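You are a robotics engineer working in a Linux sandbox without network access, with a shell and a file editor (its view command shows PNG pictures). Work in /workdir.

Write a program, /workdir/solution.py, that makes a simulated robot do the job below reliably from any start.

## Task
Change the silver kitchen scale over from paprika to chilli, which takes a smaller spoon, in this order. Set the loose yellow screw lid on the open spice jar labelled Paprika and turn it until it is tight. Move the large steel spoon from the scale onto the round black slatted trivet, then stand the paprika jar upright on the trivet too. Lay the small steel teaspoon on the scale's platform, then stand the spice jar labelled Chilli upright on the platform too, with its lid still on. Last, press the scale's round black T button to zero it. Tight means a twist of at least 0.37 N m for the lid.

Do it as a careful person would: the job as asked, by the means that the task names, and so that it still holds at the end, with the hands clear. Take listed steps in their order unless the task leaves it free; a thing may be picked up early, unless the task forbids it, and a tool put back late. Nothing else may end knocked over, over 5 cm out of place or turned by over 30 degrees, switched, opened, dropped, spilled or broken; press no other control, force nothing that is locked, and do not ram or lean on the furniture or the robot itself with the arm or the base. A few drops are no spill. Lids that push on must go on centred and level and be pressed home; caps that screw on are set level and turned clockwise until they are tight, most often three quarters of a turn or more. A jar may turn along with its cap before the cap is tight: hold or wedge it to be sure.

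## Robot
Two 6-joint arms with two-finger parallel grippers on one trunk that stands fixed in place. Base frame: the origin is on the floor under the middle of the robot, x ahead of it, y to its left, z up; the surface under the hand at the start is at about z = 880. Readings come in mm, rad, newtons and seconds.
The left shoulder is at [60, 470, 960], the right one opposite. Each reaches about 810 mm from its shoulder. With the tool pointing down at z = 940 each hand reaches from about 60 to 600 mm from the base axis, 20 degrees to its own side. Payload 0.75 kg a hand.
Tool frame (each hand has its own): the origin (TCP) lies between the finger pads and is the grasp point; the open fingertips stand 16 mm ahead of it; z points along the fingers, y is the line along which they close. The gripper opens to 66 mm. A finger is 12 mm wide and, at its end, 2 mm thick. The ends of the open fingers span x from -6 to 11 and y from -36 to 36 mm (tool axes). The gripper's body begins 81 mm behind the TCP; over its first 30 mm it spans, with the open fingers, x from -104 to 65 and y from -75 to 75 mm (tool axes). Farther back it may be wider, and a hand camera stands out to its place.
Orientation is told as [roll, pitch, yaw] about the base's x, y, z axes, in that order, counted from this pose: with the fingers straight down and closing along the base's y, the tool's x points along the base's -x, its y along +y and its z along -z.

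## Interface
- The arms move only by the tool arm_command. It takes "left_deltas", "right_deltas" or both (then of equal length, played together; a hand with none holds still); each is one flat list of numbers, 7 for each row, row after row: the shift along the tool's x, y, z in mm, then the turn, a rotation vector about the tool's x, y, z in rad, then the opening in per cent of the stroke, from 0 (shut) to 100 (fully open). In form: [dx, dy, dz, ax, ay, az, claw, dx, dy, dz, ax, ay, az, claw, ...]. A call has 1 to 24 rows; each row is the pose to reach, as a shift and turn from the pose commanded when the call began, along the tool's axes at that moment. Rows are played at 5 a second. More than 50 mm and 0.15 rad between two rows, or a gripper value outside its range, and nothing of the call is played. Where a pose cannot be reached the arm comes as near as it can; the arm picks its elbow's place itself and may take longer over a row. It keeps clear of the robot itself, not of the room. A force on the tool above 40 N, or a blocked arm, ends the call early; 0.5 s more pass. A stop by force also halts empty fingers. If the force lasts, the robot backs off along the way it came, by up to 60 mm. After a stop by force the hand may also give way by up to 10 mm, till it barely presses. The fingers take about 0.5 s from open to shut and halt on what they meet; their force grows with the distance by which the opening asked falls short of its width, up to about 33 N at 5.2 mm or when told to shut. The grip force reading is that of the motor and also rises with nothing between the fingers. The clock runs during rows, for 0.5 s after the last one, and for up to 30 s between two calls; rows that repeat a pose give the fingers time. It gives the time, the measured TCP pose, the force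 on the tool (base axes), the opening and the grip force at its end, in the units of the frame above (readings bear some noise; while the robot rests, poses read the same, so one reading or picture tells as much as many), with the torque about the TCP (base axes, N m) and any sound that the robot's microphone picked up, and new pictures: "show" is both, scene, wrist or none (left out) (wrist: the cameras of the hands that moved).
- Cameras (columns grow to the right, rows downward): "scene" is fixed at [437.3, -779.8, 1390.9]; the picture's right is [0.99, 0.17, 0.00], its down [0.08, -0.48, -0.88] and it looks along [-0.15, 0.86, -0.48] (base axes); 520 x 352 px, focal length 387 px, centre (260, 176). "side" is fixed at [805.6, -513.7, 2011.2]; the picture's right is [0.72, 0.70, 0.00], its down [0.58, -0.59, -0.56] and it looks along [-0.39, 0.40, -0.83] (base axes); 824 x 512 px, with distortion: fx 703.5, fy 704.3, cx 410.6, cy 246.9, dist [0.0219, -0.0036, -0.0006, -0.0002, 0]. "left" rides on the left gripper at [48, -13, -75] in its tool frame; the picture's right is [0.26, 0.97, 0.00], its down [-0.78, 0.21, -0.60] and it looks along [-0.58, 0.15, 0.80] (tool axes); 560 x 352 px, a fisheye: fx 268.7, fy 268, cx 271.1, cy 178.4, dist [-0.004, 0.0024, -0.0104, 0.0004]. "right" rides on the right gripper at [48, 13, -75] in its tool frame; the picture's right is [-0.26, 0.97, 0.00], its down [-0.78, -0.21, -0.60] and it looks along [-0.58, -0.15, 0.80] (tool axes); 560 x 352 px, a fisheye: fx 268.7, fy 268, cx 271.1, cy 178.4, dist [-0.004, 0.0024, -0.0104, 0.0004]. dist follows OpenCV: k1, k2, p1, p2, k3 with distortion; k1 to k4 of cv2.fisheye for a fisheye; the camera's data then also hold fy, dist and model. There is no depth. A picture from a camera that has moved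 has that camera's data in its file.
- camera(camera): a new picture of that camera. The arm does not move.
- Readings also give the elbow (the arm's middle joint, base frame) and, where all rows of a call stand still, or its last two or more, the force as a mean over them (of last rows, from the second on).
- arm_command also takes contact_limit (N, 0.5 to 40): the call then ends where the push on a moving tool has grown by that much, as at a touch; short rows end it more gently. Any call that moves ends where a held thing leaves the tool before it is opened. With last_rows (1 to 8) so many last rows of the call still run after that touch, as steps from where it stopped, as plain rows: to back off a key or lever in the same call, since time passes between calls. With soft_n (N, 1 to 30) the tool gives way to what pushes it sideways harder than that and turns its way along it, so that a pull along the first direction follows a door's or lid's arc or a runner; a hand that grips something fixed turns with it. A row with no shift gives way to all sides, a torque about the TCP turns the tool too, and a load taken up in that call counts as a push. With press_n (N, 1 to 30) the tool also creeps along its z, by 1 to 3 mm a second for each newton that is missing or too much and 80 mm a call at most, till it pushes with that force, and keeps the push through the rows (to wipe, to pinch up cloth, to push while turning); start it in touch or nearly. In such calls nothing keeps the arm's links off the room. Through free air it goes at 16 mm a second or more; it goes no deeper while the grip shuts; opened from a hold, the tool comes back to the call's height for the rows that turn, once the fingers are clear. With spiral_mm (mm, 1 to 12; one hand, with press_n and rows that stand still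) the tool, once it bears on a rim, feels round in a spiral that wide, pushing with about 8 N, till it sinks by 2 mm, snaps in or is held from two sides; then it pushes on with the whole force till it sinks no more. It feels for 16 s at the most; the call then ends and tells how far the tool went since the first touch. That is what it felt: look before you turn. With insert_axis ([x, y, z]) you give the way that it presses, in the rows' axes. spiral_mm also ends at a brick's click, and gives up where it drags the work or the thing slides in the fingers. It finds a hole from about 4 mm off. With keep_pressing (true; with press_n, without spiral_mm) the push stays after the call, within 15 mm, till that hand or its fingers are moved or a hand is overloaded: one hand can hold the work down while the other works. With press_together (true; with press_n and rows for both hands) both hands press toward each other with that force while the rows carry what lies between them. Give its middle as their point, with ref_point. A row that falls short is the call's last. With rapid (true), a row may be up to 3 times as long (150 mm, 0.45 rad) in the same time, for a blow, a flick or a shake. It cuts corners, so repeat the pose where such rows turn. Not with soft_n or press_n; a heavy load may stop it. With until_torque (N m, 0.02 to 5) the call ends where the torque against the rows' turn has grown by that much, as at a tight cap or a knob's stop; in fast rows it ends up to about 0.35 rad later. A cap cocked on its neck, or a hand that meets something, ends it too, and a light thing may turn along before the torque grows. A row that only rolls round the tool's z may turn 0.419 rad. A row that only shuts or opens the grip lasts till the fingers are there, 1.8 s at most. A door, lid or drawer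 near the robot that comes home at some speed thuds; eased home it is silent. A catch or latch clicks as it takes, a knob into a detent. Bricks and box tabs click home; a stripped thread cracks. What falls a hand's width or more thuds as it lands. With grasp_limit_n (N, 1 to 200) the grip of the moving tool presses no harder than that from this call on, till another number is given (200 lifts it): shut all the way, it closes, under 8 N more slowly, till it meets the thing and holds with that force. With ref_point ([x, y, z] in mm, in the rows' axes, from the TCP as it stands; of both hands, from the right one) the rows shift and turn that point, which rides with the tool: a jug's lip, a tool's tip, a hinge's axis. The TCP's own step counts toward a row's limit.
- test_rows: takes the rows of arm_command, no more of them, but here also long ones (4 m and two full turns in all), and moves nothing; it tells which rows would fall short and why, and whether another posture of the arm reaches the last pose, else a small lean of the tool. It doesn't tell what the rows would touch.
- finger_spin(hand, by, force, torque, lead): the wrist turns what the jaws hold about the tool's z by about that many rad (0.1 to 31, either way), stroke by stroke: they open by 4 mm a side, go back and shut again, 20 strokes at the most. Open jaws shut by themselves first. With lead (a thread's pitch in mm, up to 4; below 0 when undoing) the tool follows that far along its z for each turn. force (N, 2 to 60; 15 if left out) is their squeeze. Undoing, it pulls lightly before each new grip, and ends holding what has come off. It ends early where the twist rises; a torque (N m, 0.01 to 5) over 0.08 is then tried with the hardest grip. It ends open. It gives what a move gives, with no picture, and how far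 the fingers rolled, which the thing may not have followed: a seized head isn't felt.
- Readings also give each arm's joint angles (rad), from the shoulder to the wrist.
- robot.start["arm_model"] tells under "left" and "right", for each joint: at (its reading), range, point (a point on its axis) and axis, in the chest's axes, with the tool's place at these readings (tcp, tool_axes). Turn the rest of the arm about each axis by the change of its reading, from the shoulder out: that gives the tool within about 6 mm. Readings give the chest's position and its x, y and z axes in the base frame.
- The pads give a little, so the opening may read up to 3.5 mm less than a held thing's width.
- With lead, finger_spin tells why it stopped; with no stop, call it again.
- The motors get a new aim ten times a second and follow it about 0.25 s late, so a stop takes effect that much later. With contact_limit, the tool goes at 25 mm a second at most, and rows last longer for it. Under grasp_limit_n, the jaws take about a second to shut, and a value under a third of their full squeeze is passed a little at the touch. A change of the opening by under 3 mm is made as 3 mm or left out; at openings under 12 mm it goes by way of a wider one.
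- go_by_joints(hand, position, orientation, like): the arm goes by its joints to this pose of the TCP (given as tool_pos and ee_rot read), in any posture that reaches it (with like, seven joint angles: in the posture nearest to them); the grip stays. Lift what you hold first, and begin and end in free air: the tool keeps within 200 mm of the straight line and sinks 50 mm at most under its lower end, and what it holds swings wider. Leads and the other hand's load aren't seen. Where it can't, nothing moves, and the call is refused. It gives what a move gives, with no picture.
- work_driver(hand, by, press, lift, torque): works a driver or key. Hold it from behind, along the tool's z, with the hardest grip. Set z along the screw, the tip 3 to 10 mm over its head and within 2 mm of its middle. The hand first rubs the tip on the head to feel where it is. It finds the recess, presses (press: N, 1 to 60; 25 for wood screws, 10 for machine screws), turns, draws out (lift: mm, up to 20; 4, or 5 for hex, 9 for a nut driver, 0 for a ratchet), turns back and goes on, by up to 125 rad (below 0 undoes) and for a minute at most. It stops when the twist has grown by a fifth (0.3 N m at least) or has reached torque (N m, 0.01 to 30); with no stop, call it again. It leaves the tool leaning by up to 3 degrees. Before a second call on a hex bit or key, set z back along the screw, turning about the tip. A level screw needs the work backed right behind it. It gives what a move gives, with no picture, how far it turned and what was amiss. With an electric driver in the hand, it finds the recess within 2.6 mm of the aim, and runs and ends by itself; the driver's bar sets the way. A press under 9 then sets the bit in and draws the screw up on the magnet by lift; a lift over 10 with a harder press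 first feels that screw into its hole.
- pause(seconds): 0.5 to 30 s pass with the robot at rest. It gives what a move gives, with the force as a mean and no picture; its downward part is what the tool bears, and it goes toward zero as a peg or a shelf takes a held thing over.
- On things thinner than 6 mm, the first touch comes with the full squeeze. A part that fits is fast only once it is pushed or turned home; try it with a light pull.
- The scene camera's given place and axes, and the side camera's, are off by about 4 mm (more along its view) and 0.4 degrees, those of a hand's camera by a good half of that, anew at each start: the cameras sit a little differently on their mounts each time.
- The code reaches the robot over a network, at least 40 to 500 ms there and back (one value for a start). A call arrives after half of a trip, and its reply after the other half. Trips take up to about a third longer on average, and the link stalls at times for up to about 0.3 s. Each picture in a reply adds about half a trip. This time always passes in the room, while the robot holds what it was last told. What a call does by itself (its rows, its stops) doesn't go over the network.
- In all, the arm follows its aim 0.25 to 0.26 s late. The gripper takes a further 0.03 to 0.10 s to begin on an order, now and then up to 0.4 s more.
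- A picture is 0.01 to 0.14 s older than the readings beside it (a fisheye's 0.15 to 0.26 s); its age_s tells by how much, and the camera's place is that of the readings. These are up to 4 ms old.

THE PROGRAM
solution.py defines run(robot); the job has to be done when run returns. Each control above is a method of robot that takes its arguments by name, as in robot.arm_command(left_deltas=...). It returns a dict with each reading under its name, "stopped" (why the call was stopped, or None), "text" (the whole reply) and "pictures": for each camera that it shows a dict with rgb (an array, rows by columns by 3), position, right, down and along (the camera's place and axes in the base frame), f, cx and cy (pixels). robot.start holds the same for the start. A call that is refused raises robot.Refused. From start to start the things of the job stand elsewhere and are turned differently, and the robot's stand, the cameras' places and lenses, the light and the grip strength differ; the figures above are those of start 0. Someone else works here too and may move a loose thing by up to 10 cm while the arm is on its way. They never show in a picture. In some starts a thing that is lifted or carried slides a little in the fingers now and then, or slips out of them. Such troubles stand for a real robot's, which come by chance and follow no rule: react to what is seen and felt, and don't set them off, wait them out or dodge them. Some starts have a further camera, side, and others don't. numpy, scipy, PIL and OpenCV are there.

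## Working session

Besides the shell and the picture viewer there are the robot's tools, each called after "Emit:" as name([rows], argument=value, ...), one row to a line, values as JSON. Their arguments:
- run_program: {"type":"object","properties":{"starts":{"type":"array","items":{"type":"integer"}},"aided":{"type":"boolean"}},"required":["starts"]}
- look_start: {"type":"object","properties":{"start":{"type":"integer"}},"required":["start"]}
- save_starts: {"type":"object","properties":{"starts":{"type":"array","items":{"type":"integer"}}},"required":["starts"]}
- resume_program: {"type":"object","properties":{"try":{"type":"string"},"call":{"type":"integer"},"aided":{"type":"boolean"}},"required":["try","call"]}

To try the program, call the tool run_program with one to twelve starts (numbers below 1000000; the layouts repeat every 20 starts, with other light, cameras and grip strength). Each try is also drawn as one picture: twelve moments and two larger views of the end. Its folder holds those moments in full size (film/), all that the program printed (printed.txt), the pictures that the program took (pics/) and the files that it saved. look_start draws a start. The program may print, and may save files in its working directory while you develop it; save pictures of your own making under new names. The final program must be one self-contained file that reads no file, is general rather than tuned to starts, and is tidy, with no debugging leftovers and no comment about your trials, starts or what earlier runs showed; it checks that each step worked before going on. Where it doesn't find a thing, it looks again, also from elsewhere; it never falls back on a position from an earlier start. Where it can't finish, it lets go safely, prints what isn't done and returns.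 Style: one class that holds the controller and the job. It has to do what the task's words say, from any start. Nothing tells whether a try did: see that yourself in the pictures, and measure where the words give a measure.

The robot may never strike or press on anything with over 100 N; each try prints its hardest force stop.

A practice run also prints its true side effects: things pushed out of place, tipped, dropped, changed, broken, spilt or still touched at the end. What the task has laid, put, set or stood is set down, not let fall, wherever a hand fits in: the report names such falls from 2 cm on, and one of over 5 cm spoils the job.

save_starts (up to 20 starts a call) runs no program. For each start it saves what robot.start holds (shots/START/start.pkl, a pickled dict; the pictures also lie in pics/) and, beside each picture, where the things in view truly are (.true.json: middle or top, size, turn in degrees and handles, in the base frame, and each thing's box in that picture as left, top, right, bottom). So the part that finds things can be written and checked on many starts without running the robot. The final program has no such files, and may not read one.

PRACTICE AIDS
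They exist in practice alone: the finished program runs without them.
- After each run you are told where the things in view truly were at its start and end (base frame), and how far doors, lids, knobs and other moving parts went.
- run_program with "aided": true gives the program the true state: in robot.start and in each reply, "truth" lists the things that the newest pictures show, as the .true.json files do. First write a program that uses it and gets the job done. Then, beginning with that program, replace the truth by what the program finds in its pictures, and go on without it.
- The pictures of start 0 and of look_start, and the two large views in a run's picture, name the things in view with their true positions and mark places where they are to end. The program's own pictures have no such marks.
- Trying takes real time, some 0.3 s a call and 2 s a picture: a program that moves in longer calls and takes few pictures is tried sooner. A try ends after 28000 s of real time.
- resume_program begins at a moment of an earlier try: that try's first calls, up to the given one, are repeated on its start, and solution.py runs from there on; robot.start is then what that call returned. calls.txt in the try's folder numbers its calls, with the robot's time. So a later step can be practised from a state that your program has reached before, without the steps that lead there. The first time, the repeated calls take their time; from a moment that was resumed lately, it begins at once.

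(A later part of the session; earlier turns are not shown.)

```bash
cd /workdir && cat src/a_see.py
```

```text
# ------------------------------------------------------------ finding things

def ramp(values, low, high):
    return np.clip((values - low) / (high - low), 0, 1).astype(np.float32)


def opened(image, size):
    return cv2.morphologyEx(image, cv2.MORPH_OPEN, cv2.getStructuringElement(cv2.MORPH_ELLIPSE, (size, size)))


def read_materials(view):
    """How much each pixel looks like the yellow lids, spice, steel, the trivet, or any sharp detail."""
    colour = 1 + view.warm / view.usual[1]
    lit = ramp(view.light, -2.4, -1.9)
    yellow = ramp(0.25 * np.clip(view.warm, 0, 1) - view.red, 0.04, 0.27) * ramp(view.light, -1.1, -0.7)
    view.yellow = opened(np.minimum(yellow, ramp(colour, 0.28, 0.6)), 5)
    view.spice = ramp(view.red, 0.15, 0.4) * ramp(view.light + view.red, -1.3, -0.9)
    view.grey = ramp(colour, 0.8, 0.3) * ramp(-view.red, 0.05, 0.2) * lit
    view.black = ramp(-view.red, 0.03, 0.22) * ramp(-view.light, -0.15, 0.25)
    slopes = [cv2.Sobel(c, cv2.CV_32F, k, 1 - k) / 8 for c in (view.light, view.red) for k in (0, 1)]
    view.detail = np.sqrt(sum(s * s for s in slopes))
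    view.fine = view.light - blur(view.light, 1.5)
    view.counter = view.wood.astype(np.float32)


def hand_shadow(view, load=None):
    """Mark the pixels that are clear of the fingers, of what they hold, and of the lens's rim."""
    rows, columns = np.indices(view.rgb.shape[:2])
    clear = (np.hypot(columns - view.centre[0], rows - view.centre[1]) < 1.03 * view.focal[0]).astype(np.uint8)
    place, axes = view.tool
    for side in (1, -1):
        corners = (FINGER_HULL + [0, view.gap / 2, 0]) * [1, side, 1]
        edge = np.concatenate([np.linspace(a, b, 8) for a, b in zip(corners, np.roll(corners, 1, 0))])
        cv2.fillConvexPoly(clear, cv2.convexHull(project(view, place + edge @ axes.T).astype(np.int32)), 0)
    if load is not None:
        cv2.fillConvexPoly(clear, cv2.convexHull(project(view, place + load @ axes.T).astype(np.int32)), 0)
    view.clear = shrink(clear, 5).astype(np.float32)


def sweep(views, material, z, cell=2.5, around=None, reach=150.0):
    """A material laid out on the plane at height z: its mean over the views, their weight, and the grid."""
    corner, span = MAP_CORNER - 20, np.array(MAP_SHAPE) * MAP_CELL
    if around is not None:
        corner, span = around[:2] - reach, np.full(2, 2 * reach)
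    grid = plane_grid(corner, (span / cell).astype(int), cell, z)
    total = weight = np.zeros(grid.shape[:2], np.float32)
    for view in views:
        pixels = project(view, grid)
        pixel_size = ((grid - view.place) ** 2).sum(-1) / max(view.place[2] - z, 1) / view.focal[0]
        own = sample(view.clear, pixels) * ramp(-pixel_size, -5.0, -3.5) / np.maximum(pixel_size, 1.2) ** 2
        total, weight = total + own * sample(getattr(view, material), pixels), weight + own
    return (total / (weight + 1e-6)).astype(np.float32), weight.astype(np.float32), grid


def contrast(image, seen, inside, outside):
    """The mean of an image under one stencil less its mean under another, at every place."""
    means = []
    for stencil, unseen in ((inside, 0.0), (outside, 0.3)):
        stencil = (stencil / stencil.sum()).astype(np.float32)
        total, cover = (cv2.filter2D(layer, -1, stencil, borderType=cv2.BORDER_CONSTANT) for layer in (image * seen, seen))
        lack = np.maximum(0.65 - cover, 0)
        means.append((total + unseen * lack) / (cover + lack))
    return means[0] - means[1]


def best_places(views, material, z, stencils, reach, yaws=(0.0,), count=3, cell=2.5, around=None, allowed=None):
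    """Poses (score, place, yaw) at which a flat shape stands out best in a material.

    stencils(u, v) tells for points in the shape's own axes whether they are in it, and just around it.
    """
    image, weight, grid = sweep(views, material, z, cell, around, 125.0 + reach)
    seen = weight > 0.02
    x, y = (np.indices((2 * int(reach / cell) + 1,) * 2) - int(reach / cell)) * cell
    scores = np.array([contrast(image, seen.astype(np.float32), *stencils(x * math.cos(yaw) + y * math.sin(yaw),
                                                                           y * math.cos(yaw) - x * math.sin(yaw)))
                       for yaw in yaws])
    if allowed is not None:
        scores[:, ~allowed(grid)] = -1
    found = []
    for _ in range(count):
        k, i, j = np.unravel_index(scores.argmax(), scores.shape)
        found.append((float(scores[k, i, j]), grid[i, j].copy(), yaws[k]))
        scores[:, np.linalg.norm(grid - grid[i, j], axis=-1) < max(15, reach / 5)] = -1
    return found


def disc_stencils(radius, clear, rim):
    return lambda u, v: (np.hypot(u, v) < radius, (np.hypot(u, v) > clear) & (np.hypot(u, v) < rim))


def masked(view, image):
    return np.where(view.clear > 0, image, np.nan).astype(np.float32)


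def cylinder_outline(view, place, radius, low, high, ends=(True, True), count=12):
    """Pixels on an upright cylinder's silhouette, and pixels just outside it."""
    place = at_height(place, 0)
    toward, tangent = bearing(view.place - place), math.acos(min(radius / (apart(view.place, place) + 1e-6), 1))
    along = np.linspace(0.05, 0.95, count)
    parts = [(toward + side * tangent + 0 * along, low + along * (high - low)) for side in (1, -1)]
    if ends[0]:
        parts.append((toward + tangent * (2 * along - 1), low + 0 * along))
    if ends[1]:
        parts += [(toward + side * (tangent + along * (math.pi - tangent)), high + 0 * along) for side in (1, -1)]
    angle, z = np.hstack(parts)
    ways = np.c_[np.cos(angle), np.sin(angle), 0 * angle]
    points = place + radius * ways + z[:, None] * UP
    pixels, ahead = project(view, points), project(view, points + ways)
    run = np.vstack([np.gradient(part, axis=0) for part in np.split(pixels, len(parts))]) + 1e-6
    normal = unit(run)[:, ::-1] * [1, -1]
    return pixels, pixels + normal * np.sign(((ahead - pixels) * normal).sum(1) + 1e-9)[:, None]


def facing(views, place, most=4):
    """The nearest views that show a place."""
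    shown = [v for v in views if sample(v.clear, project(v, place[None, None]))[0, 0] > 0.5]
    return sorted(shown, key=lambda view: np.linalg.norm(view.place - place))[:most]


def narrowing(views, place, slack):
    """Search reaches in pixels, from `slack` mm in the nearest view down to the finest."""
    zoom = max(view.focal[0] / np.linalg.norm(view.place - place) for view in views)
    return [max(round(slack * zoom * share), 2) for share in (1, 0.6, 0.3, 0.15, 0)]


def fit_lid(views, place):
    """The middle of the top of a lid near this place, and how well the silhouette fits."""
    views, top = facing(views, place), place[2]
    if not views:
        return place, 0.0
    x, share = fit_outline(lambda x: [cylinder_outline(v, x, LID_RADIUS + x[2], top - LID_HEIGHT + 0.5, top - 0.7, (top > TABLE + 50, True)) for v in views],
                           [place[0], place[1], 0], [5, 5, 0.3], [masked(v, v.yellow) for v in views], narrowing(views, place, 9), 0.12)
    return at_height(x, top), share


def gauge_lid(view, foot):
    """The foot, height included, of a lid that is between the fingers, and how well the silhouette fits."""
    view = SimpleNamespace(**vars(view))
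    hand_shadow(view)
    return fit_outline(lambda x: [cylinder_outline(view, x, LID_RADIUS, x[2] + 0.5, x[2] + LID_HEIGHT - 0.7, count=16)],
                       foot, [6, 6, 6], [masked(view, view.yellow)], (22, 14, 8, 4, 2, 2), 0.12)


def find_lids(views, level, height, around, allowed):
    """Things (fit, foot, 0) of this height that stand at this level and end in a yellow lid."""
    found, top = [], level + height
    for score, place, _ in best_places(views, "yellow", top - 2, disc_stencils(17, 27, 38), 40, around=around, allowed=allowed):
        if score > 0.2:
            place, share = fit_lid(views, at_height(place, top))
            found.append((share, at_height(place, level), 0.0))
    return [lid for lid in found if lid[0] > 0.55]


def fit_open_jar(views, foot):
    """The foot of the open jar near this place, and how well the silhouettes of spice and neck fit."""
    views, z = facing(views, foot + SPICE_LEVEL * UP), foot[2]
    if not views:
        return foot, 0.0
    images = [masked(v, image) for v in views for image in (
        v.spice, blur(cv2.morphologyEx(ramp(v.detail, 0.03, 0.09), cv2.MORPH_CLOSE, np.ones((5, 5))), 0.7))]

    def outline(x):
        return [part for v in views for part in (
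            cylinder_outline(v, x, JAR_RADIUS + x[2], z + 57, z + 68, (False, False)),
            cylinder_outline(v, x, NECK_RADIUS + x[3] * np.linalg.norm(v.place - foot - JAR_HEIGHT * UP) / v.focal[0],
                             z + 90, z + JAR_HEIGHT - 1, (False, True), 8))]

    x, share = fit_outline(outline, [foot[0], foot[1], 0, 1.5], [5, 5, 0.5, 0.7], images, narrowing(views, foot + SPICE_LEVEL * UP, 8), 0.12)
    return at_height(x, z), share


def find_open_jars(views, level, height, around, allowed):
    """Open jars (fit, foot, 0) of this height that stand at this level."""
    found = []
    for score, place, _ in best_places(views, "spice", level + SPICE_LEVEL, disc_stencils(15, 34, 44), 45, around=around, allowed=allowed):
        if score > 0.25:
            foot, share = fit_open_jar(views, at_height(place, level))
            if not np.nanmean(np.r_[0, mean_at(views, "yellow", ring(foot + height * UP, 10, 12)[None])[0]]) > 0.5:
                found.append((share, foot, 0.0))
    return [jar for jar in found if jar[0] > 0.38]


def in_axes(place, yaw, u, v, z=0.0):
    """Points given along and across a thing's heading, and above its place."""
    u, v, z = (np.asarray(part, float)[..., None] for part in (u, v, z))
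    return place + u * heading(yaw) + v * heading(yaw + math.pi / 2) + z * UP


def mean_at(views, material, points):
    """The mean of a material at rows of points, over the views that show them; not a number where none does."""
    total = weight = np.zeros(points.shape[:-1])
    for view in views:
        pixels = project(view, points)
        own = (sample(view.clear, pixels) > 0.9) / np.linalg.norm(points - view.place, axis=-1) ** 3
        total, weight = total + own * sample(getattr(view, material), pixels), weight + own
    return np.where(weight > 0, total / (weight + 1e-15), np.nan)


def rim_outline(view, points, ahead):
    """Pixels of an edge's points and pixels just outside; `ahead` lie along the edge, anticlockwise from above."""
    pixels = project(view, points)
    return pixels, pixels + unit(project(view, ahead) - pixels)[:, ::-1] * [-1, 1]


def ring(place, radius, count=40, turned=0.0):
    angle = np.arange(count) * 2 * math.pi / count + turned
    return in_axes(place, 0.0, radius * np.cos(angle), radius * np.sin(angle))


def fit_disc(views, image_of, place, radius, slack):
    """The middle of a flat round thing near this place, and how well its edge fits."""
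    views = facing(views, place)
    if not views:
        return place, 0.0

    def outline(x):
        middle = at_height(x, place[2])
        return [rim_outline(view, ring(middle, radius + x[2]), ring(middle, radius + x[2], turned=0.02)) for view in views]

    x, share = fit_outline(outline, [place[0], place[1], 0], [5, 5, 0.5], [masked(view, image_of(view)) for view in views],
                           narrowing(views, place, slack), 0.12)
    return at_height(x, place[2]), share


def fit_scale(views, place, yaw):
    """The scale near this pose: how well its edges fit, the middle of its top, and its heading."""
    views = sorted(views, key=lambda view: np.linalg.norm(view.place - place))[:6]
    along = np.linspace(-1, 1, 14)
    (long, wide), one = SCALE_HALF, np.ones(14)
    u = np.r_[along * (long - 22), long * one, -along * (long - 22), -long * one]
    v = np.r_[-wide * one, along * (wide - 22), wide * one, -along * (wide - 22)]
    du, dv = np.repeat([1, 0, -1, 0], 14), np.repeat([0, 1, 0, -1], 14)

    def outline(x):
        middle = at_height(x, SCALE_TOP - 1)
        return [rim_outline(view, in_axes(middle, x[2], u, v), in_axes(middle, x[2], u + du, v + dv)) for view in views]

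    x, share = fit_outline(outline, [place[0], place[1], yaw], [6, 6, 0.08], [masked(v, v.grey) for v in views],
                           narrowing(views, place, 8), 0.15)
    return share, at_height(x, SCALE_TOP), x[2]


def button_mark(view, place):
    """From 0 to 1, how clearly a view shows a dark button at this place."""
    inside, outside = mean_at([view], "light", np.array([ring(place, 5.5, 12), ring(place, 12.5, 12)]))
    return float(np.nan_to_num(ramp(np.sort(outside)[2] - np.median(inside), 0.05, 0.3)))


def shows_zero(view, scale):
    """Whether the display has ink in its middle only, as for "0 g"; a weight on the platform fills its width."""
    along, across = np.meshgrid(BUTTON[0] + np.arange(-6.0, 9.0), np.r_[-24:-17, 18:25, -14:-4, 5:15])
    ink = np.ptp(mean_at([view], "light", in_axes(scale.place, scale.yaw, along, across)), axis=1)
    return bool(ink[:14].mean() < 0.45 * ink[14:].mean())


def find_counter_edge(views):
    """A point on the counter's front edge, and the heading from there into the counter."""
    edges = [(x, yaw) for x in np.arange(150.0, 340.0, 2.0) for yaw in np.arange(-8, 9) * DEG]
    along = np.linspace(-250, 300, 40)
    inside, outside = (mean_at(views, "counter", np.array([in_axes(np.array([x, 0, TABLE]), yaw, u, along) for x, yaw in edges]))
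                       for u in (3.0, -3.0))
    x, yaw = edges[np.nan_to_num(inside - outside).sum(1).argmax()]
    return np.array([x, 0, TABLE]), yaw


def find_scale(views):
    """Scales (fit, middle of the top, heading away from the end with the button)."""
    def stencils(u, v):
        beyond = np.maximum(abs(u) - SCALE_HALF[0], abs(v) - SCALE_HALF[1])
        return (beyond < -4) & (beyond > -30), (beyond > 8) & (beyond < 25)

    score, place, yaw = best_places(views, "grey", SCALE_TOP, stencils, 175, np.arange(-18, 18) * 5 * DEG, 1, 5.0)[0]
    share, place, yaw = fit_scale(views, place, yaw)
    marks = [sum(button_mark(view, in_axes(place, end, *BUTTON)) for view in views) for end in (yaw, yaw + math.pi)]
    return [(share, place, wrap(yaw + math.pi * np.argmax(marks)))] if score > 0.6 and share > 0.5 else []


def find_trivet(views, around=None):
    """Trivets (fit, middle of the top, heading of the slats)."""
    def stencils(u, v):
        radius = np.hypot(u, v)
        return abs(radius - TRIVET_RADIUS + 3) < 3.5, abs(radius - TRIVET_RADIUS - 14) < 6

    score, place, _ = best_places(views, "black", TRIVET_TOP - 2, stencils, 112, count=1, around=around)[0]
    place, share = fit_disc(views, lambda view: view.black, place, TRIVET_RADIUS - 0.5, 5)
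    yaws, along = np.arange(-90, 90) * DEG, np.linspace(-45, 45, 16)
    across = np.arange(-3, 3.1, 0.5) * SLAT_PITCH
    u, v = (part.ravel() for part in np.meshgrid(along, across))
    black = mean_at(facing(views, place), "black", np.array([in_axes(place, yaw, u, v) for yaw in yaws]))
    stripes = np.nan_to_num(black - 0.4) @ np.cos(2 * math.pi * v / SLAT_PITCH) / len(v)
    return [(share, at_height(place, TRIVET_TOP), yaws[stripes.argmax()])] if score > 0.2 and share > 0.45 and stripes.max() > 0.1 else []


def spoon_shape(u):
    """Half width and height of the large spoon at distances u from its middle toward the bowl."""
    handle = np.interp(u, [-94.5, -92, -84, -55, 0, 30, 34], [0, 3.5, 5.5, 5.3, 3.4, 3.0, 0], 0, 0)
    bowl = 19.5 * np.sqrt(np.maximum(1 - ((u - 62) / 32.5) ** 2, 0))
    return np.maximum(handle, bowl), np.interp(u, [-94.5, -26, 10, 30, 94.5], [2, 9, 14, 14, 12])


def read_steel(view, counter, scale, trivet, others):
    """A copy of a view with what shows of a spoon: its lack of colour on the counter, its gleam on the
    trivet, its edges on the scale. The other things, and what lies beyond the counter, count as hidden."""
    view, high, low = SimpleNamespace(**vars(view)), on_plane(view, SCALE_TOP), on_plane(view, TABLE)
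    off_scale, off_foot = beside(high, scale), beside(low, scale)
    on_trivet = np.minimum(beside(high, trivet), beside(low, trivet)) < 3
    edges = blur(cv2.dilate(ramp(abs(view.fine), 0.015, 0.06), np.ones((3, 3))), 0.7)
    plain = ramp(-view.red, 0.04, 0.25) * np.where(on_trivet, ramp(view.light, 0.1, 0.4), 1)
    view.steel = np.where(off_scale < -6, edges, plain).astype(np.float32)
    view.clear = view.clear * ((off_scale < -6) | (np.minimum(off_scale, off_foot) > 4)) * (beside(low, counter) < -3)
    for thing in others:
        pixels = project(view, in_axes(thing.place, thing.yaw, *thing.skin.T))
        cv2.fillConvexPoly(view.clear, cv2.convexHull(pixels.astype(np.int32)), 0)
    return view


def spoon_fit(views, size, places, yaws):
    """For each pose, how much more steel there is on a spoon's outline than beside it: in the bowl, in the handle."""
    u = np.r_[np.linspace(-88, 24, 18), 62 + 31 * np.sin(np.linspace(-1.1, 1.5, 10))]
    u, side, bowl = np.r_[u, u], np.repeat([-1, 1], len(u)), np.r_[u, u] > 30
    half, height = spoon_shape(u)
    steel = []
    for out in (-0.7, 4.0, 7.0):
        along = size * u + out * bowl * (u - 62) / 32
        across = side * (size * half + out * np.where(bowl, half / 19.5, 1))
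        steel.append(mean_at(views, "steel", in_axes(places[:, None], yaws[:, None], along, across, size * height)))
    rise = steel[0] - (steel[1] + steel[2]) / 2
    return [np.maximum(np.nansum(rise[:, part], 1) / np.maximum(np.isfinite(rise[:, part]).sum(1), least * part.sum()), 0.01)
            for part, least in ((bowl, 0.6), (~bowl, 0.4))]


def fit_spoon(views, size, place, yaw, whole=True):
    """The spoon (fit, middle, heading) near this pose; if not by the whole of it, then only across its handle."""
    for step in (1.0, 0.5, 0.2):
        du, dv, dyaw = (np.indices((9, 5, 5)).reshape(3, -1) - [[4], [2], [2]]) * step * np.array([[3.0 * whole], [2.2], [2.2 * DEG]])
        places, yaws = in_axes(place, yaw, du, dv), yaw + dyaw
        bowl, handle = spoon_fit(views, size, places, yaws)
        fits = np.sqrt(bowl * handle) if whole else handle
        place, yaw = places[fits.argmax()], yaws[fits.argmax()]
    return fits.max(), place, wrap(yaw)


def find_spoons(views, level, size, around, allowed):
    """Spoons (fit, middle, heading to the bowl) of this size that lie at this level."""
    def stencils(u, v):
        half = size * spoon_shape(u / size)[0]
        inside = abs(v) < half
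        off = cv2.distanceTransform((~inside).astype(np.uint8), cv2.DIST_L2, 3) * 2.5
        return inside / (half + 4), (off > 5) & (off < 14)

    found = []
    for _, place, yaw in best_places(views, "steel", level + 10 * size, stencils, 95 * size + 14,
                                     np.arange(-30, 30) * 6 * DEG, around=around, allowed=allowed):
        near = facing(views, in_axes(place, yaw, 20 * size, 0), 5) or views
        found.append(fit_spoon(near, size, at_height(place, level), yaw))
    return [spoon for spoon in found if spoon[0] > 0.25]
```

```bash
cd /workdir && cat src/a_things.py src/b_ctrl.py
```

```text
# ------------------------------------------------- things and the room between

def make_thing(name, kind, size=1.0):
    """A thing of the job. Its place is the middle of its foot; of the counter, scale and trivet, of the top.

    In its own axes, `blocks` are upright blocks (offset, half length, half width, rounding, top) that
    enclose it, `skin` are points on it, `hold` is where it is gripped and `pad` the tool's point for that.
    """
    thing = SimpleNamespace(name=name, kind=kind, size=size, place=None, yaw=0.0, claw=100.0, lost=False)
    if kind == "counter":
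        thing.blocks = [(1000, 1000, 2000, 0, 0)]
    elif kind == "scale":
        thing.blocks = [(0, *(SCALE_HALF - 15), 15, 0)]
    elif kind == "trivet":
        thing.blocks = [(0, 0, 0, TRIVET_RADIUS, 0)]
    elif kind == "spoon":
        u = np.r_[np.linspace(-94, 30, 9), 42, 62, 82, 93]
        half, height = spoon_shape(u)
        thing.skin = size * np.vstack([np.c_[u, side * half, z] for side in (1, -1) for z in (0 * u, height + 3)])
        thing.blocks = [size * np.array(block) for block in ((-28, 61, 0, 6, 17), (62, 13, 0, 20, 18))]
        thing.hold, thing.pad, thing.width, thing.claw = (5 * size, 0, 2.0), (3, 0, 16), (1.0, 14.0), 55.0
    else:
        radius = LID_RADIUS if kind == "lid" else JAR_RADIUS
        thing.skin = np.vstack([ring(UP * z, radius, 12) for z in np.linspace(0, size, 2 if kind == "lid" else 5)])
        thing.blocks = [(0, 0, 0, radius, size)]
        thing.hold, thing.pad = ((0, 0, 12), (2, 0, 9)) if kind == "lid" else ((0, 0, 62), (2, 0, 6))
        thing.width = (2 * radius - 5, 2 * radius + 3)
    return thing


def block_distances(points, thing):
    """For each of a thing's blocks, how far points are beside it and how far above it."""
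    offsets = points - thing.place
    u, v = offsets @ heading(thing.yaw), offsets @ heading(thing.yaw + math.pi / 2)
    for middle, length, width, rounding, top in thing.blocks:
        du, dv = abs(u - middle) - length, abs(v) - width
        aside = np.hypot(np.maximum(du, 0), np.maximum(dv, 0)) + np.minimum(np.maximum(du, dv), 0) - rounding
        yield aside, offsets[..., 2] - top


def beside(points, thing):
    """How far points are outside a thing's outline, as seen from above."""
    return np.min([aside for aside, _ in block_distances(points, thing)], axis=0)


def room(points, things, level):
    """For each set of points, their least distance from the things that rise above a level."""
    least = np.full(points.shape[:-2], 100.0)
    for thing in things:
        if thing.place[2] + max(block[4] for block in thing.blocks) > level + 1:
            for aside, above in block_distances(points, thing):
                least = np.minimum(least, np.maximum(aside, above).min(-1))
    return least


def lift_needed(points, things):
    """For each set of points, how far it has to rise to pass safely over the things."""
    return np.max([np.where(aside < 14, 14 - above, -100).max(-1)
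                   for thing in things for aside, above in block_distances(points, thing)], axis=0)


def hand_points(gap):
    """Points on the fingers, the gripper's body, its cameras and the wrist, in tool axes."""
    z = np.array([16, 6, -4, -20, -38, -56, -70.0])
    front, back, thick = (np.interp(-z, [-16, 4, 56, 81], ends) for ends in ([-3, -9, -26, -36], [9, 13, 25, 25], [2, 9, 30, 42]))
    parts = [np.c_[x, side * (gap / 2 + y), z] for x in (front, back) for y in (0 * z, thick) for side in (1, -1)]
    for xs, ys, z in (((-36, -3, 30), np.linspace(-75, 75, 7), -81), ((-104, -82, -60), (-24, 0, 24), -81),
                      ((48, 65), (-30, 0, 30), -68), ((-50, 0, 50), (-45, 0, 45), -150), ((-45, 45), (-45, 45), -230)):
        parts.append([(x, y, z) for x in xs for y in ys])
    return np.vstack(parts)


def carried(stances, points):
    """Where points given in tool axes are at each stance."""
    return stances[..., None, :3] + points @ np.swapaxes(tool_axes(stances), -1, -2)


def gripping(thing, place, thing_yaw, yaw, lean):
    """The stances that grip a thing at a place, for arrays of its headings and the hand's yaws and leans."""
    thing_yaw, yaw, lean = np.broadcast_arrays(thing_yaw, yaw, lean)
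    stance = np.stack([0 * yaw, 0 * yaw, 6 * abs(np.sin(lean)) * (thing.kind == "spoon"), yaw, lean], -1)
    stance[..., :3] += in_axes(place, thing_yaw, *thing.hold) - tool_axes(stance) @ thing.pad
    return stance


def wrist_offset(arm, stances):
    return stances[..., :3] - 200 * tool_axes(stances)[..., 2] - arm.point[1]


def wrist_turn(arm, stances):
    """How far the hand is turned from the arm's own heading."""
    return wrap(stances[..., 3] - bearing(wrist_offset(arm, stances)))


def unwound(arm, stance):
    """The stance with its yaw counted the way that the wrist turns to it."""
    return np.r_[stance[:3], bearing(wrist_offset(arm, stance)) + wrist_turn(arm, stance), stance[4]]


def within_reach(arm, stances):
    span, turned = np.linalg.norm(wrist_offset(arm, stances), axis=-1), wrist_turn(arm, stances)
    return (span > 190) & (span < REACH) & (abs(turned) < 155 * DEG) & (stances[..., 4] * np.cos(turned) > -16 * DEG)


def drawn_back(stances, distance):
    """The stances drawn back along the fingers."""
    stances = stances.copy()
    stances[..., :3] -= tool_axes(stances)[..., 2] * distance
    return stances


def hovering(arm, stances, behind=0.0):
    """Where a hand starts down to these stances; from a little behind that its camera sees more."""
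    z = np.maximum(stances[..., 2:3] + 100, TRAVEL)
    stances = drawn_back(stances, (z - stances[..., 2:3]) / np.cos(stances[..., 4:]))
    stances[..., :3] -= behind * heading(stances[..., 3])
    return raised(arm, stances, z[..., 0])


def raised(arm, stances, z):
    """The stances taken to a height, and drawn toward the shoulder where that would be out of reach."""
    stances = stances.copy()
    stances[..., 2] = z
    offset = wrist_offset(arm, stances)
    most = np.sqrt((REACH - 3) ** 2 - offset[..., 2:] ** 2)
    stances[..., :2] -= unit(offset[..., :2]) * np.maximum(np.linalg.norm(offset[..., :2], axis=-1, keepdims=True) - most, 0)
    return stances


class ScaleChangeover:
    """The controller of both arms and the job they do."""

    def __init__(self, robot):
        self.robot = robot
        self.now = robot.start
        self.arms = {hand: make_arm(robot.start, hand) for hand in HANDS}
        self.certainty = np.diag(np.tile(CALIBRATION_SPREAD, 2) ** -2.0)
        self.grain_sum = np.zeros(MAP_SHAPE, np.float32)
        self.grain_weight = np.zeros(MAP_SHAPE, np.float32)
        self.turned = 0.0
        for arm in self.arms.values():
            self.lose_aim(arm)
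        self.things = [make_thing(*made) for made in (
            ("counter", "counter"), ("scale", "scale"), ("trivet", "trivet"), ("lid", "lid", LID_HEIGHT),
            ("chilli jar", "jar", CLOSED_HEIGHT), ("paprika jar", "open jar", JAR_HEIGHT),
            ("large spoon", "spoon"), ("teaspoon", "spoon", TEASPOON))]
        self.counter, self.scale, self.trivet, self.lid, self.chilli, self.paprika, self.spoon, self.teaspoon = self.things

    # ------------------------------------------------------------ moving

    def call(self, control, **arguments):
        self.now = getattr(self.robot, control)(**arguments)
        return self.now

    def joints(self, arm):
        """Joint readings, refined by the tool's reading, which is finer."""
        q = np.array(self.now[arm.hand + "_joint angles"])[JOINTS]
        axes = Rotation.from_euler("xyz", self.now[arm.hand + "_ee_rot"]).as_matrix() @ DOWN
        fine = unchain(arm, np.array(self.now[arm.hand + "_tool_pos"]), axes, q, margin=-0.003)
        return q if fine is None or np.abs(fine - q).max() > 0.01 else fine

    def pose(self, arm):
        return true_pose(arm, self.joints(arm))

    def stance(self, arm):
        place, axes = self.pose(arm)
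        yaw = bearing(axes[:, 1]) - math.pi / 2
        return unwound(arm, np.r_[place, yaw, math.atan2(axes[:, 2] @ heading(yaw), -axes[2, 2])])

    def aimed_joints(self, arm):
        q = self.joints(arm)
        aimed = unchain(arm, *arm.aim, q)
        return q if aimed is None or np.abs(aimed - q).max() > 0.2 else aimed

    def lose_aim(self, arm):
        """After the robot has changed the command by itself, take it to be where the arm is."""
        arm.aim, arm.adrift = chain(arm, self.joints(arm))[:2], True

    def with_lead(self, arm, path):
        """Commands for a path of joint readings, ahead of each joint by its dead band."""
        held = self.joints(arm)
        middle, half = dead_band(arm, held)
        side, commands = np.clip((self.aimed_joints(arm) - held - middle) / half, -1, 1), []
        arm.ways = np.zeros(6)
        for q in path:
            middle, half = dead_band(arm, q)
            moves = np.abs(q - held) > [0.03 * DEG, 0.1 * DEG, 0.08 * DEG, 0.1 * DEG, 0.1 * DEG, 0.15 * DEG]
            side, arm.ways = (np.where(moves, np.sign(q - held), old) for old in (side, arm.ways))
            held = np.where(moves, q, held)
            commands.append(held + middle + side * half)
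        return commands

    def mend_aim(self, arm):
        """After a move through free air, put what the dead band does not explain down to the command."""
        q, aimed = self.joints(arm), self.aimed_joints(arm)
        middle, half = dead_band(arm, q)
        lead = aimed - q - middle
        error = lead - np.where(arm.ways != 0, arm.ways * half, np.clip(lead, -half, half))
        arm.aim, arm.adrift = chain(arm, aimed - (1.0 if arm.adrift else 0.7) * error)[:2], False

    def joint_path(self, arm, stances, stride):
        """Joint readings, row by row, along straight legs through some stances."""
        q, path = self.joints(arm), []
        for stance in between([self.stance(arm)] + [unwound(arm, stance) for stance in stances], stride):
            goal = joints_for(arm, stance[:3], tool_axes(stance), q)
            if goal is None or np.abs(goal - q).max() > 0.7:
                raise RuntimeError("a pose is out of the %s arm's reach" % arm.hand)
            (here, before), (there, after) = chain(arm, q)[:2], chain(arm, goal)[:2]
            count = math.ceil(max(np.linalg.norm(there - here) / 36, np.linalg.norm(turn_vector(before.T @ after)) / 0.12, 1))
            path, q = path + list(np.linspace(q, goal, count + 1)[1:]), goal
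        return path

    def go(self, arm, *stances, stride=30.0, free=True):
        """Take the tool through some stances; `free` says that it touches nothing on the way."""
        path = self.joint_path(arm, stances, stride)
        commands = self.with_lead(arm, path + path[-1:])
        arm.parked = False
        for first in range(0, len(commands), 24):
            rows, (place, axes) = [], arm.aim
            for command in commands[first:first + 24]:
                arm.aim = chain(arm, command)[:2]
                rows += np.r_[axes.T @ (arm.aim[0] - place), turn_vector(axes.T @ arm.aim[1]), arm.claw].tolist()
            reply = self.call("arm_command", **{arm.hand + "_deltas": rows})
            if reply["stopped"] or "out of reach" in reply["text"]:
                self.lose_aim(arm)
                raise RuntimeError("the %s arm stopped short: %s" % (arm.hand, reply["stopped"] or "out of reach"))
        if free:
            self.mend_aim(arm)

    def settle(self, arm, stance, within=1.0, tries=4):
        """Bring the tool to a stance through free air and trim it there."""
        for _ in range(tries):
            place, axes = self.pose(arm)
            twist = turn_vector(tool_axes(stance) @ axes.T)
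            if max(np.linalg.norm(stance[:3] - place), 100 * np.linalg.norm(twist)) < within:
                break
            self.go(arm, stance, stride=15.0)

    def travel(self, arm, stance):
        """Take an empty hand over everything to a stance, with the other hand out of the way."""
        for other in self.arms.values():
            if other is not arm:
                self.park(other)
        here = self.stance(arm)
        self.go(arm, raised(arm, here, max(here[2], TRAVEL)), raised(arm, stance, max(stance[2], TRAVEL)), stance)

    def park(self, arm):
        if not arm.parked and not arm.steadying:
            here, side = self.stance(arm), 1 if arm.hand == "left" else -1
            self.go(arm, raised(arm, here, max(here[2], TRAVEL)), np.array([280, 360 * side, TABLE + 220, -0.3 * side, 0]))
            arm.parked = True

    def set_claw(self, arm, claw, force=200):
        if claw != arm.claw:
            arm.claw = claw
            self.call("arm_command", **{arm.hand + "_deltas": ([0.0] * 6 + [claw]) * 3}, grasp_limit_n=force)

    def gap(self, arm):
        return self.now[arm.hand + "_finger_gap"]

    def touch_down(self, arm, stance, lag=3.5):
        """Lower the tool toward a stance until it is held up; gives how far above the stance that was."""
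        for height in np.arange(5.0, -15.0, -2.5):
            self.go(arm, shifted(stance, height * UP), free=False)
            reached = self.stance(arm)[2] - stance[2]
            if reached - height > lag:
                break
        return reached

    # ------------------------------------------- knowing where the hands are

    def snap(self, arm, picture=None):
        """A view from a hand's camera, placed by the arm's calibration alone."""
        picture = picture or self.robot.camera(camera=arm.hand)["pictures"][arm.hand]
        view = make_view(picture, arm, self.joints(arm), self.gap(arm))
        read_colours(view)
        read_materials(view)
        pose_view(view)
        hand_shadow(view, arm.load)
        return view

    def adjust(self, views, ties, tolerances):
        """Fit both arms' calibrations and the views' poses to grain matches.

        A tie is (view index, its sight lines, other view index, its sight lines), or has None
        and map points for the last two. Gives the matches that agree and the new certainty.
        """
        size, arms = len(CALIBRATION_SPREAD), list(self.arms.values())
        prior = block_diag(self.certainty, *[np.diag(POSE_SPREAD ** -2.0)] * len(views))
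        mean = np.r_[self.anchor, np.zeros(6 * len(views))]
        state = np.concatenate([arm.calibration for arm in arms] + [view.residue for view in views])
        for tolerance in tolerances:
            slopes = np.zeros((len(views), 6, len(state)))
            for k, view in enumerate(views):
                first = size * HANDS.index(view.arm.hand)
                slopes[k, :, first:first + size] = calibrated(view.arm, view.q)[2]
                slopes[k, :, 2 * size + 6 * k:2 * size + 6 * k + 6] = np.eye(6)
            normal, pull, agreed = prior.copy(), prior @ (mean - state), np.zeros(len(views), int)
            for a, lines, b, others in ties:
                points, slope = on_counter(views[a], lines)
                slope = slope @ slopes[a]
                if b is not None:
                    others, other_slope = on_counter(views[b], others)
                    slope = slope - other_slope @ slopes[b]
                miss = others[:, :2] - points
                distance = np.linalg.norm(miss, axis=1)
                weight = np.repeat((1 + (distance / tolerance) ** 2) ** -2.0 / max(tolerance, 0.7) ** 2, 2)
                slope = slope.reshape(-1, len(state))
                normal += slope.T @ (slope * weight[:, None])
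                pull += slope.T @ (miss.ravel() * weight)
                agreed[[a] if b is None else [a, b]] += (distance < 1.5).sum()
            state = state + np.linalg.solve(normal, pull)
            for k, arm in enumerate(arms):
                arm.calibration = state[k * size:(k + 1) * size]
            for view, residue in zip(views, state[2 * size:].reshape(-1, 6)):
                view.residue = residue
                pose_view(view)
        return agreed, np.linalg.inv(np.linalg.inv(normal)[:2 * size, :2 * size])

    def add_to_map(self, view):
        band, weight = grain_of(view)
        weight = weight * (self.grain_weight < 0.6)
        self.grain_sum += band * weight
        self.grain_weight += weight

    def build_map(self, views):
        """Tie the first views together by the grain; that also calibrates the arms."""
        for arm in self.arms.values():
            arm.camera_place = fit_mount([view for view in views if view.arm is arm])[0]
        for view in views:
            pose_view(view)
            hand_shadow(view)
        self.anchor = np.zeros(2 * len(CALIBRATION_SPREAD))
        for same_arm, reach, step, tolerances in ((True, 24, 36, (20, 10, 5, 3, 2)), (False, 24, 36, (20, 10, 5, 3, 2)),
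                                                  (False, 5, 28, (2, 1, 1, 1))):
            grains, ties = [grain_of(view) for view in views], []
            for a, first in enumerate(views):
                for b, second in enumerate(views[:a]):
                    if first.arm is second.arm or not same_arm:
                        own, other = match_grain(grains[a], grains[b], reach, step)
                        ties.append((a, sight_lines(first, own), b, sight_lines(second, other)))
            agreed, certainty = self.adjust(views, ties, tolerances)
        self.certainty, self.anchor = certainty, np.concatenate([arm.calibration for arm in self.arms.values()])
        for view, count in zip(views, agreed):
            view.agreed = count
            if count >= 30:
                self.add_to_map(view)

    def look(self, arm, picture=None):
        """A view placed by the grain map; it also corrects the arm's idea of its pose."""
        view = self.snap(arm, picture)
        known = self.grain_sum / (self.grain_weight + 1e-6), self.grain_weight
        for reach, tolerances in ((10, (8, 4, 2, 1)), (3, (1.5, 1, 1))):
            own, other = match_grain(grain_of(view), known, reach, 12 if view.place[2] < TABLE + 190 else 20)
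            agreed, certainty = self.adjust([view], [(0, sight_lines(view, own), None, other)], tolerances)
        self.certainty, self.anchor = certainty, np.concatenate([arm.calibration for arm in self.arms.values()])
        view.agreed, arm.residue = agreed[0], view.residue
        if view.agreed >= 40:
            self.add_to_map(view)
        return view
```

```bash
cd /workdir && cat src/c_world.py
```

```text
    # ------------------------------------------- knowing where the things are

    def others(self, *things):
        """The things whose places are known, but for these and those in a hand."""
        left_out = [*things, *(arm.held for arm in self.arms.values())]
        return [thing for thing in self.things if thing.place is not None and not any(thing is out for out in left_out)]

    def level_at(self, places):
        """The height of the surface at some places; not a number off the counter."""
        level = np.where(beside(places, self.counter) < 0, TABLE, np.nan)
        for base in (self.scale, self.trivet):
            level = np.where(beside(places, base) < 0, base.place[2], level)
        return level

    def sightings(self, thing, views, around):
        """Where some views show what could be this thing: (fit, place, heading)."""
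        if thing.kind == "scale":
            return find_scale(views)
        if thing.kind == "trivet":
            return find_trivet(views, around)
        loose = self.others(thing, self.counter, self.scale, self.trivet)
        if thing.kind == "spoon":
            views = [read_steel(view, self.counter, self.scale, self.trivet, loose) for view in views]
        finder = {"spoon": find_spoons, "open jar": find_open_jars}.get(thing.kind, find_lids)
        found = []
        for level in (TABLE, SCALE_TOP):
            found += finder(views, level, thing.size, around, lambda grid: self.level_at(grid) == level)
        return [seen for seen in found if all(apart(seen[1], other.place) > 15 for other in loose)]

    def locate(self, thing, views, anywhere=False):
        """Take a thing's place from some views, and tell whether they show it."""
        found = self.sightings(thing, views, None if anywhere or thing.place is None else thing.place)
        if found:
            _, thing.place, thing.yaw = max(found, key=lambda seen: seen[0])
            thing.lost = False
        return bool(found)

    def confirm(self, thing, views, slack=10.0):
        """Refine a thing's place from some views; it is a setback if it is not there."""
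        place, yaw = thing.place, thing.yaw
        if not self.locate(thing, views):
            thing.lost = True
            raise RuntimeError("the %s is not where it was" % thing.name)
        if apart(place, thing.place) > slack or thing.kind == "spoon" and abs(wrap(thing.yaw - yaw)) > 0.2:
            raise RuntimeError("the %s has moved" % thing.name)

    def overview(self, see):
        """Views of the whole work area, taken one by one with `see`."""
        for hand, side in (("right", -1), ("left", 1)):
            for x, y, z, yaw, lean in ((250, 280, 240, 0, -5), (255, 120, 210, -10, 0), (430, 230, 220, -150, 0), (340, 330, 240, -70, 10)):
                self.travel(self.arms[hand], np.array([x, side * y, TABLE + z, side * yaw * DEG, lean * DEG]))
                yield see(self.arms[hand])

    def view_of(self, place, turned=0.0):
        """A view of a place and what is round it, by the nearer hand, turned so far from its arm's heading."""
        arm = self.arms["left" if place[1] > 0 else "right"]
        yaw = bearing(place - arm.point[1]) + turned
        stance = np.r_[place - 60 * heading(yaw), yaw, 0]
        outward = stance[:3] - arm.point[1]
        stance[:2] += unit(outward[:2]) * max(200 - np.linalg.norm(outward[:2]), 0)
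        self.travel(arm, raised(arm, stance, TABLE + 205))
        return self.look(arm)

    def find(self, thing):
        """Look for a thing from several sides of its last place, then all over the work area."""
        views = []
        for turned in (0.0, 1.2, -1.2) * (thing.place is not None):
            views.append(self.view_of(thing.place, turned))
            if self.locate(thing, views):
                return
        if not self.locate(thing, views + list(self.overview(self.look)), anywhere=True):
            thing.lost = True
            raise RuntimeError("the %s is nowhere to be seen" % thing.name)

    def survey(self):
        """Map the counter and find everything on it."""
        views = [self.snap(arm, self.robot.start["pictures"][arm.hand]) for arm in self.arms.values()]
        views += self.overview(self.snap)
        self.build_map(views)
        self.counter.place, self.counter.yaw = find_counter_edge(views)
        for thing in self.things[1:]:
            if not self.locate(thing, views):
                self.find(thing)

    # ------------------------------------------------------------ planning

    def rate(self, arm, thing, poses, ignoring=()):
        """For each pose (x, y, z, heading) of a thing and each way to grip it, the best stance and its ease."""
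        headings = poses[:, 3, None, None]
        if thing.kind == "spoon":
            yaw, lean = headings + np.repeat([0, math.pi], 5)[:, None], np.tile([0, 15, -15, 30, -30], 2)
        else:
            yaw, lean = np.arange(24) * 15 * DEG, np.array([0, 15, 30])
        stances = gripping(thing, poses[:, None, None, :3], headings, yaw, lean[:, None] * DEG)
        usable = within_reach(arm, stances) & within_reach(arm, shifted(stances, 35 * UP))
        near, hand, things = stances[usable], hand_points(0.66 * thing.claw), self.others(thing, *ignoring)
        clear = np.min([room(carried(step, hand), things, poses[0, 2]) for step in np.linspace(near, hovering(arm, near), 4)[:3]], axis=0)
        ease = np.full(usable.shape, -np.inf)
        ease[usable] = np.where(clear > 3, -150 / np.clip(clear, 3, 30) - 14 * abs(near[:, 4]) - 1.5 * wrist_turn(arm, near) ** 2, -np.inf)
        best = ease.argmax(2)[..., None]
        return np.take_along_axis(stances, best[..., None], 2)[:, :, 0], np.take_along_axis(ease, best, 2)[..., 0]

    def elbow_room(self, thing, poses):
        """For each pose of a thing, how far it would be from the others and from the counter's edge."""
        skin = in_axes(poses[:, None, :3], poses[:, 3:], *thing.skin.T)
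        return np.minimum(room(skin, self.others(thing), poses[0, 2]), -beside(skin, self.counter).max(1))

    def free_poses(self, thing, middle, span):
        """Poses on the bare counter, within `span` of a point, with room for a thing."""
        steps = np.arange(-span, span + 1, 20.0)
        headings = np.arange(24) * 15 * DEG if thing.kind == "spoon" else [0.0]
        poses = np.array([(middle[0] + dx, middle[1] + dy, TABLE, yaw) for dx in steps for dy in steps for yaw in headings])
        poses = poses[poses[:, 0] < self.counter.place[0] + 270]
        return poses[self.elbow_room(thing, poses) > 14]

    def plan_leg(self, thing, goals, ignoring=()):
        """The next leg of a thing's way to one of its goals, straight there or to where a hand can take it on.

        Gives the arm, its stances to pick and to put, and the thing's pose there.
        """
        here, legs = np.array([[*thing.place, thing.yaw]]), []
        picks = [self.rate(arm, thing, here) for arm in self.arms.values()]
        puts = [self.rate(arm, thing, goals, ignoring) for arm in self.arms.values()]

        def consider(poses, ratings, onward):
            for arm, (pick, pick_ease), (put, put_ease) in zip(self.arms.values(), picks, ratings):
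                ease = pick_ease + put_ease + onward[:, None]
                k, grip = np.unravel_index(ease.argmax(), ease.shape)
                legs.append((ease[k, grip], arm, pick[0, grip], put[k, grip], poses[k]))

        consider(goals, puts, -0.3 * np.arange(len(goals)))
        if max(leg[0] for leg in legs) < -45:
            stops = self.free_poses(thing, (self.counter.place[0] + 140, 0), 140)
            ratings = [self.rate(arm, thing, stops) for arm in self.arms.values()]
            onward = np.max([(ease + put[1].max(0)).max(1) for (_, ease), put in zip(ratings, puts)], axis=0)
            way = sum(np.linalg.norm(stops[:, :2] - end[0, :2], axis=1) for end in (here, goals))
            consider(stops, ratings, onward - 150 / np.minimum(self.elbow_room(thing, stops), 40) - 0.02 * way - 10)
        ease, *leg = max(legs, key=lambda leg: leg[0])
        if not np.isfinite(ease):
            thing.lost = True
            raise RuntimeError("no hand has room to move the %s" % thing.name)
        return leg

    def plan_carry(self, arm, goal):
        """Stances that take the held thing to just above a goal, as low as is safe, round what stands high."""
        start, goal = self.stance(arm), unwound(arm, goal)
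        points, things, routes = np.vstack([hand_points(self.gap(arm)), arm.load]), self.others(), []
        start[2] = goal[2] = TABLE - carried(start, arm.load)[:, 2].min() + start[2]
        ys = np.arange(min(start[1], goal[1]) - 100, max(start[1], goal[1]) + 101, 40)
        for via in [[]] + [[np.array([self.counter.place[0] + x, y, start[2], yaw, start[4]])] for x in range(40, 300, 40)
                           for y in ys for yaw in (start[3], goal[3], (start[3] + goal[3]) / 2)]:
            stances = np.vstack([start, between([start, *via, goal], 15.0)])
            lift = maximum_filter1d(lift_needed(carried(stances, points), things), 5, mode="nearest")
            stances[:, 2] += lift
            if within_reach(arm, stances).all():
                routes.append((15 * len(stances) + 4 * lift.max() + 6 * lift.mean(), stances))
                if not via and lift.max() < 35:
                    break
        if not routes:
            raise RuntimeError("there is no way to carry the %s" % arm.held.name)
        return min(routes, key=lambda route: route[0])[1]

    # ------------------------------------------------------ picking and putting

    def check_hold(self, arm):
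        if not arm.held.width[0] < self.gap(arm) < arm.held.width[1]:
            raise RuntimeError("the %s is not in the hand" % arm.held.name)

    def pick(self, arm, thing, stance):
        """Grip a thing much as planned, after a look from above and a last one from close by."""
        arm.twist, lean = stance[3] - thing.yaw, stance[4]

        def grip():
            return gripping(thing, thing.place, thing.yaw, thing.yaw + arm.twist, lean)

        self.set_claw(arm, 100.0)
        self.travel(arm, hovering(arm, stance, 45 * (thing.kind == "spoon")))
        self.confirm(thing, [self.look(arm)])
        self.set_claw(arm, thing.claw)
        self.go(arm, hovering(arm, grip()), drawn_back(grip(), 60 if thing.kind == "jar" else 32))
        view = self.look(arm)
        if thing.kind == "spoon":
            view = read_steel(view, self.counter, self.scale, self.trivet, [])
            fit, thing.place, thing.yaw = fit_spoon([view], thing.size, thing.place, thing.yaw, whole=False)
            note('    handle %.2f' % fit, thing.place, np.degrees(thing.yaw).round())
            if fit < 0.25:
                thing.lost = True
                raise RuntimeError("the %s is not where it was" % thing.name)
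        else:
            self.confirm(thing, [view], 6.0)
        self.settle(arm, drawn_back(grip(), 55 if thing.kind == "jar" else 25), 3.0)
        self.settle(arm, grip())
        self.set_claw(arm, 0.0, 13 if thing.kind == "lid" else 200)
        place, axes = self.pose(arm)
        arm.held, arm.load = thing, (in_axes(thing.place, thing.yaw, *thing.skin.T) - place) @ axes
        self.check_hold(arm)

    def carry(self, arm, goal):
        self.go(arm, *self.plan_carry(arm, goal), stride=16.0)
        self.check_hold(arm)

    def open_hand(self, arm, claw):
        """Ease off what the hand presses on, and open it."""
        self.go(arm, self.stance(arm), free=False)
        self.set_claw(arm, claw)
        arm.held = arm.load = None

    def withdraw(self, arm, behind=0.0):
        """Lift the open hand clear."""
        here = self.stance(arm)
        self.go(arm, drawn_back(here, 25), hovering(arm, here), hovering(arm, here, behind), stride=20.0)
        self.set_claw(arm, 100.0)

    def put(self, arm, stance, pose):
        """Set the held thing down in a pose, and see where it has come to rest."""
        thing = arm.held
        self.carry(arm, stance)
        self.settle(arm, shifted(stance, 14 * UP), 2.0)
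        self.look(arm)
        self.touch_down(arm, stance)
        thing.place, thing.yaw = pose[:3], pose[3]
        self.open_hand(arm, thing.claw)
        self.snap(arm)
        self.withdraw(arm, 45 * (thing.kind == "spoon"))
        if not self.locate(thing, [self.look(arm)]):
            self.find(thing)

    def bring(self, thing, goals, arrived):
        """Move a thing, leg by leg, to one of the poses that goals() gives, until arrived() says so."""
        for _ in range(4):
            if thing.lost:
                self.find(thing)
            if arrived():
                return
            arm, pick, put, pose = self.plan_leg(thing, goals())
            self.pick(arm, thing, pick)
            self.put(arm, put, pose)
        raise RuntimeError("the %s does not get to its place" % thing.name)

    def recover(self):
        """After a setback: set down whatever is still held, and lift the hands clear."""
        for arm in self.arms.values():
            thing = arm.held
            if thing is not None:
                if thing.width[0] < self.gap(arm) < thing.width[1]:
                    self.set_aside(arm)
                else:
                    thing.place, thing.lost = at_height(self.pose(arm)[0], TABLE), True
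                    self.open_hand(arm, 100.0)
                    self.withdraw(arm)
            if arm.steadying:
                self.stop_steadying(arm)

    def set_aside(self, arm):
        """Put the held thing on the nearest free spot of the counter."""
        thing, here = arm.held, self.stance(arm)
        poses = self.free_poses(thing, here, 200)
        stances, ease = self.rate(arm, thing, poses)
        ease[abs(stances[..., 4] - here[4]) > 7 * DEG] = -np.inf
        if thing.kind == "spoon":
            ease[abs(wrap(stances[..., 3] - poses[:, 3:] - arm.twist)) > 1] = -np.inf
        ease -= 0.1 * np.linalg.norm(poses[:, :2] - here[:2], axis=1)[:, None]
        k, grip = np.unravel_index(ease.argmax(), ease.shape)
        self.put(arm, stances[k, grip], poses[k])
```

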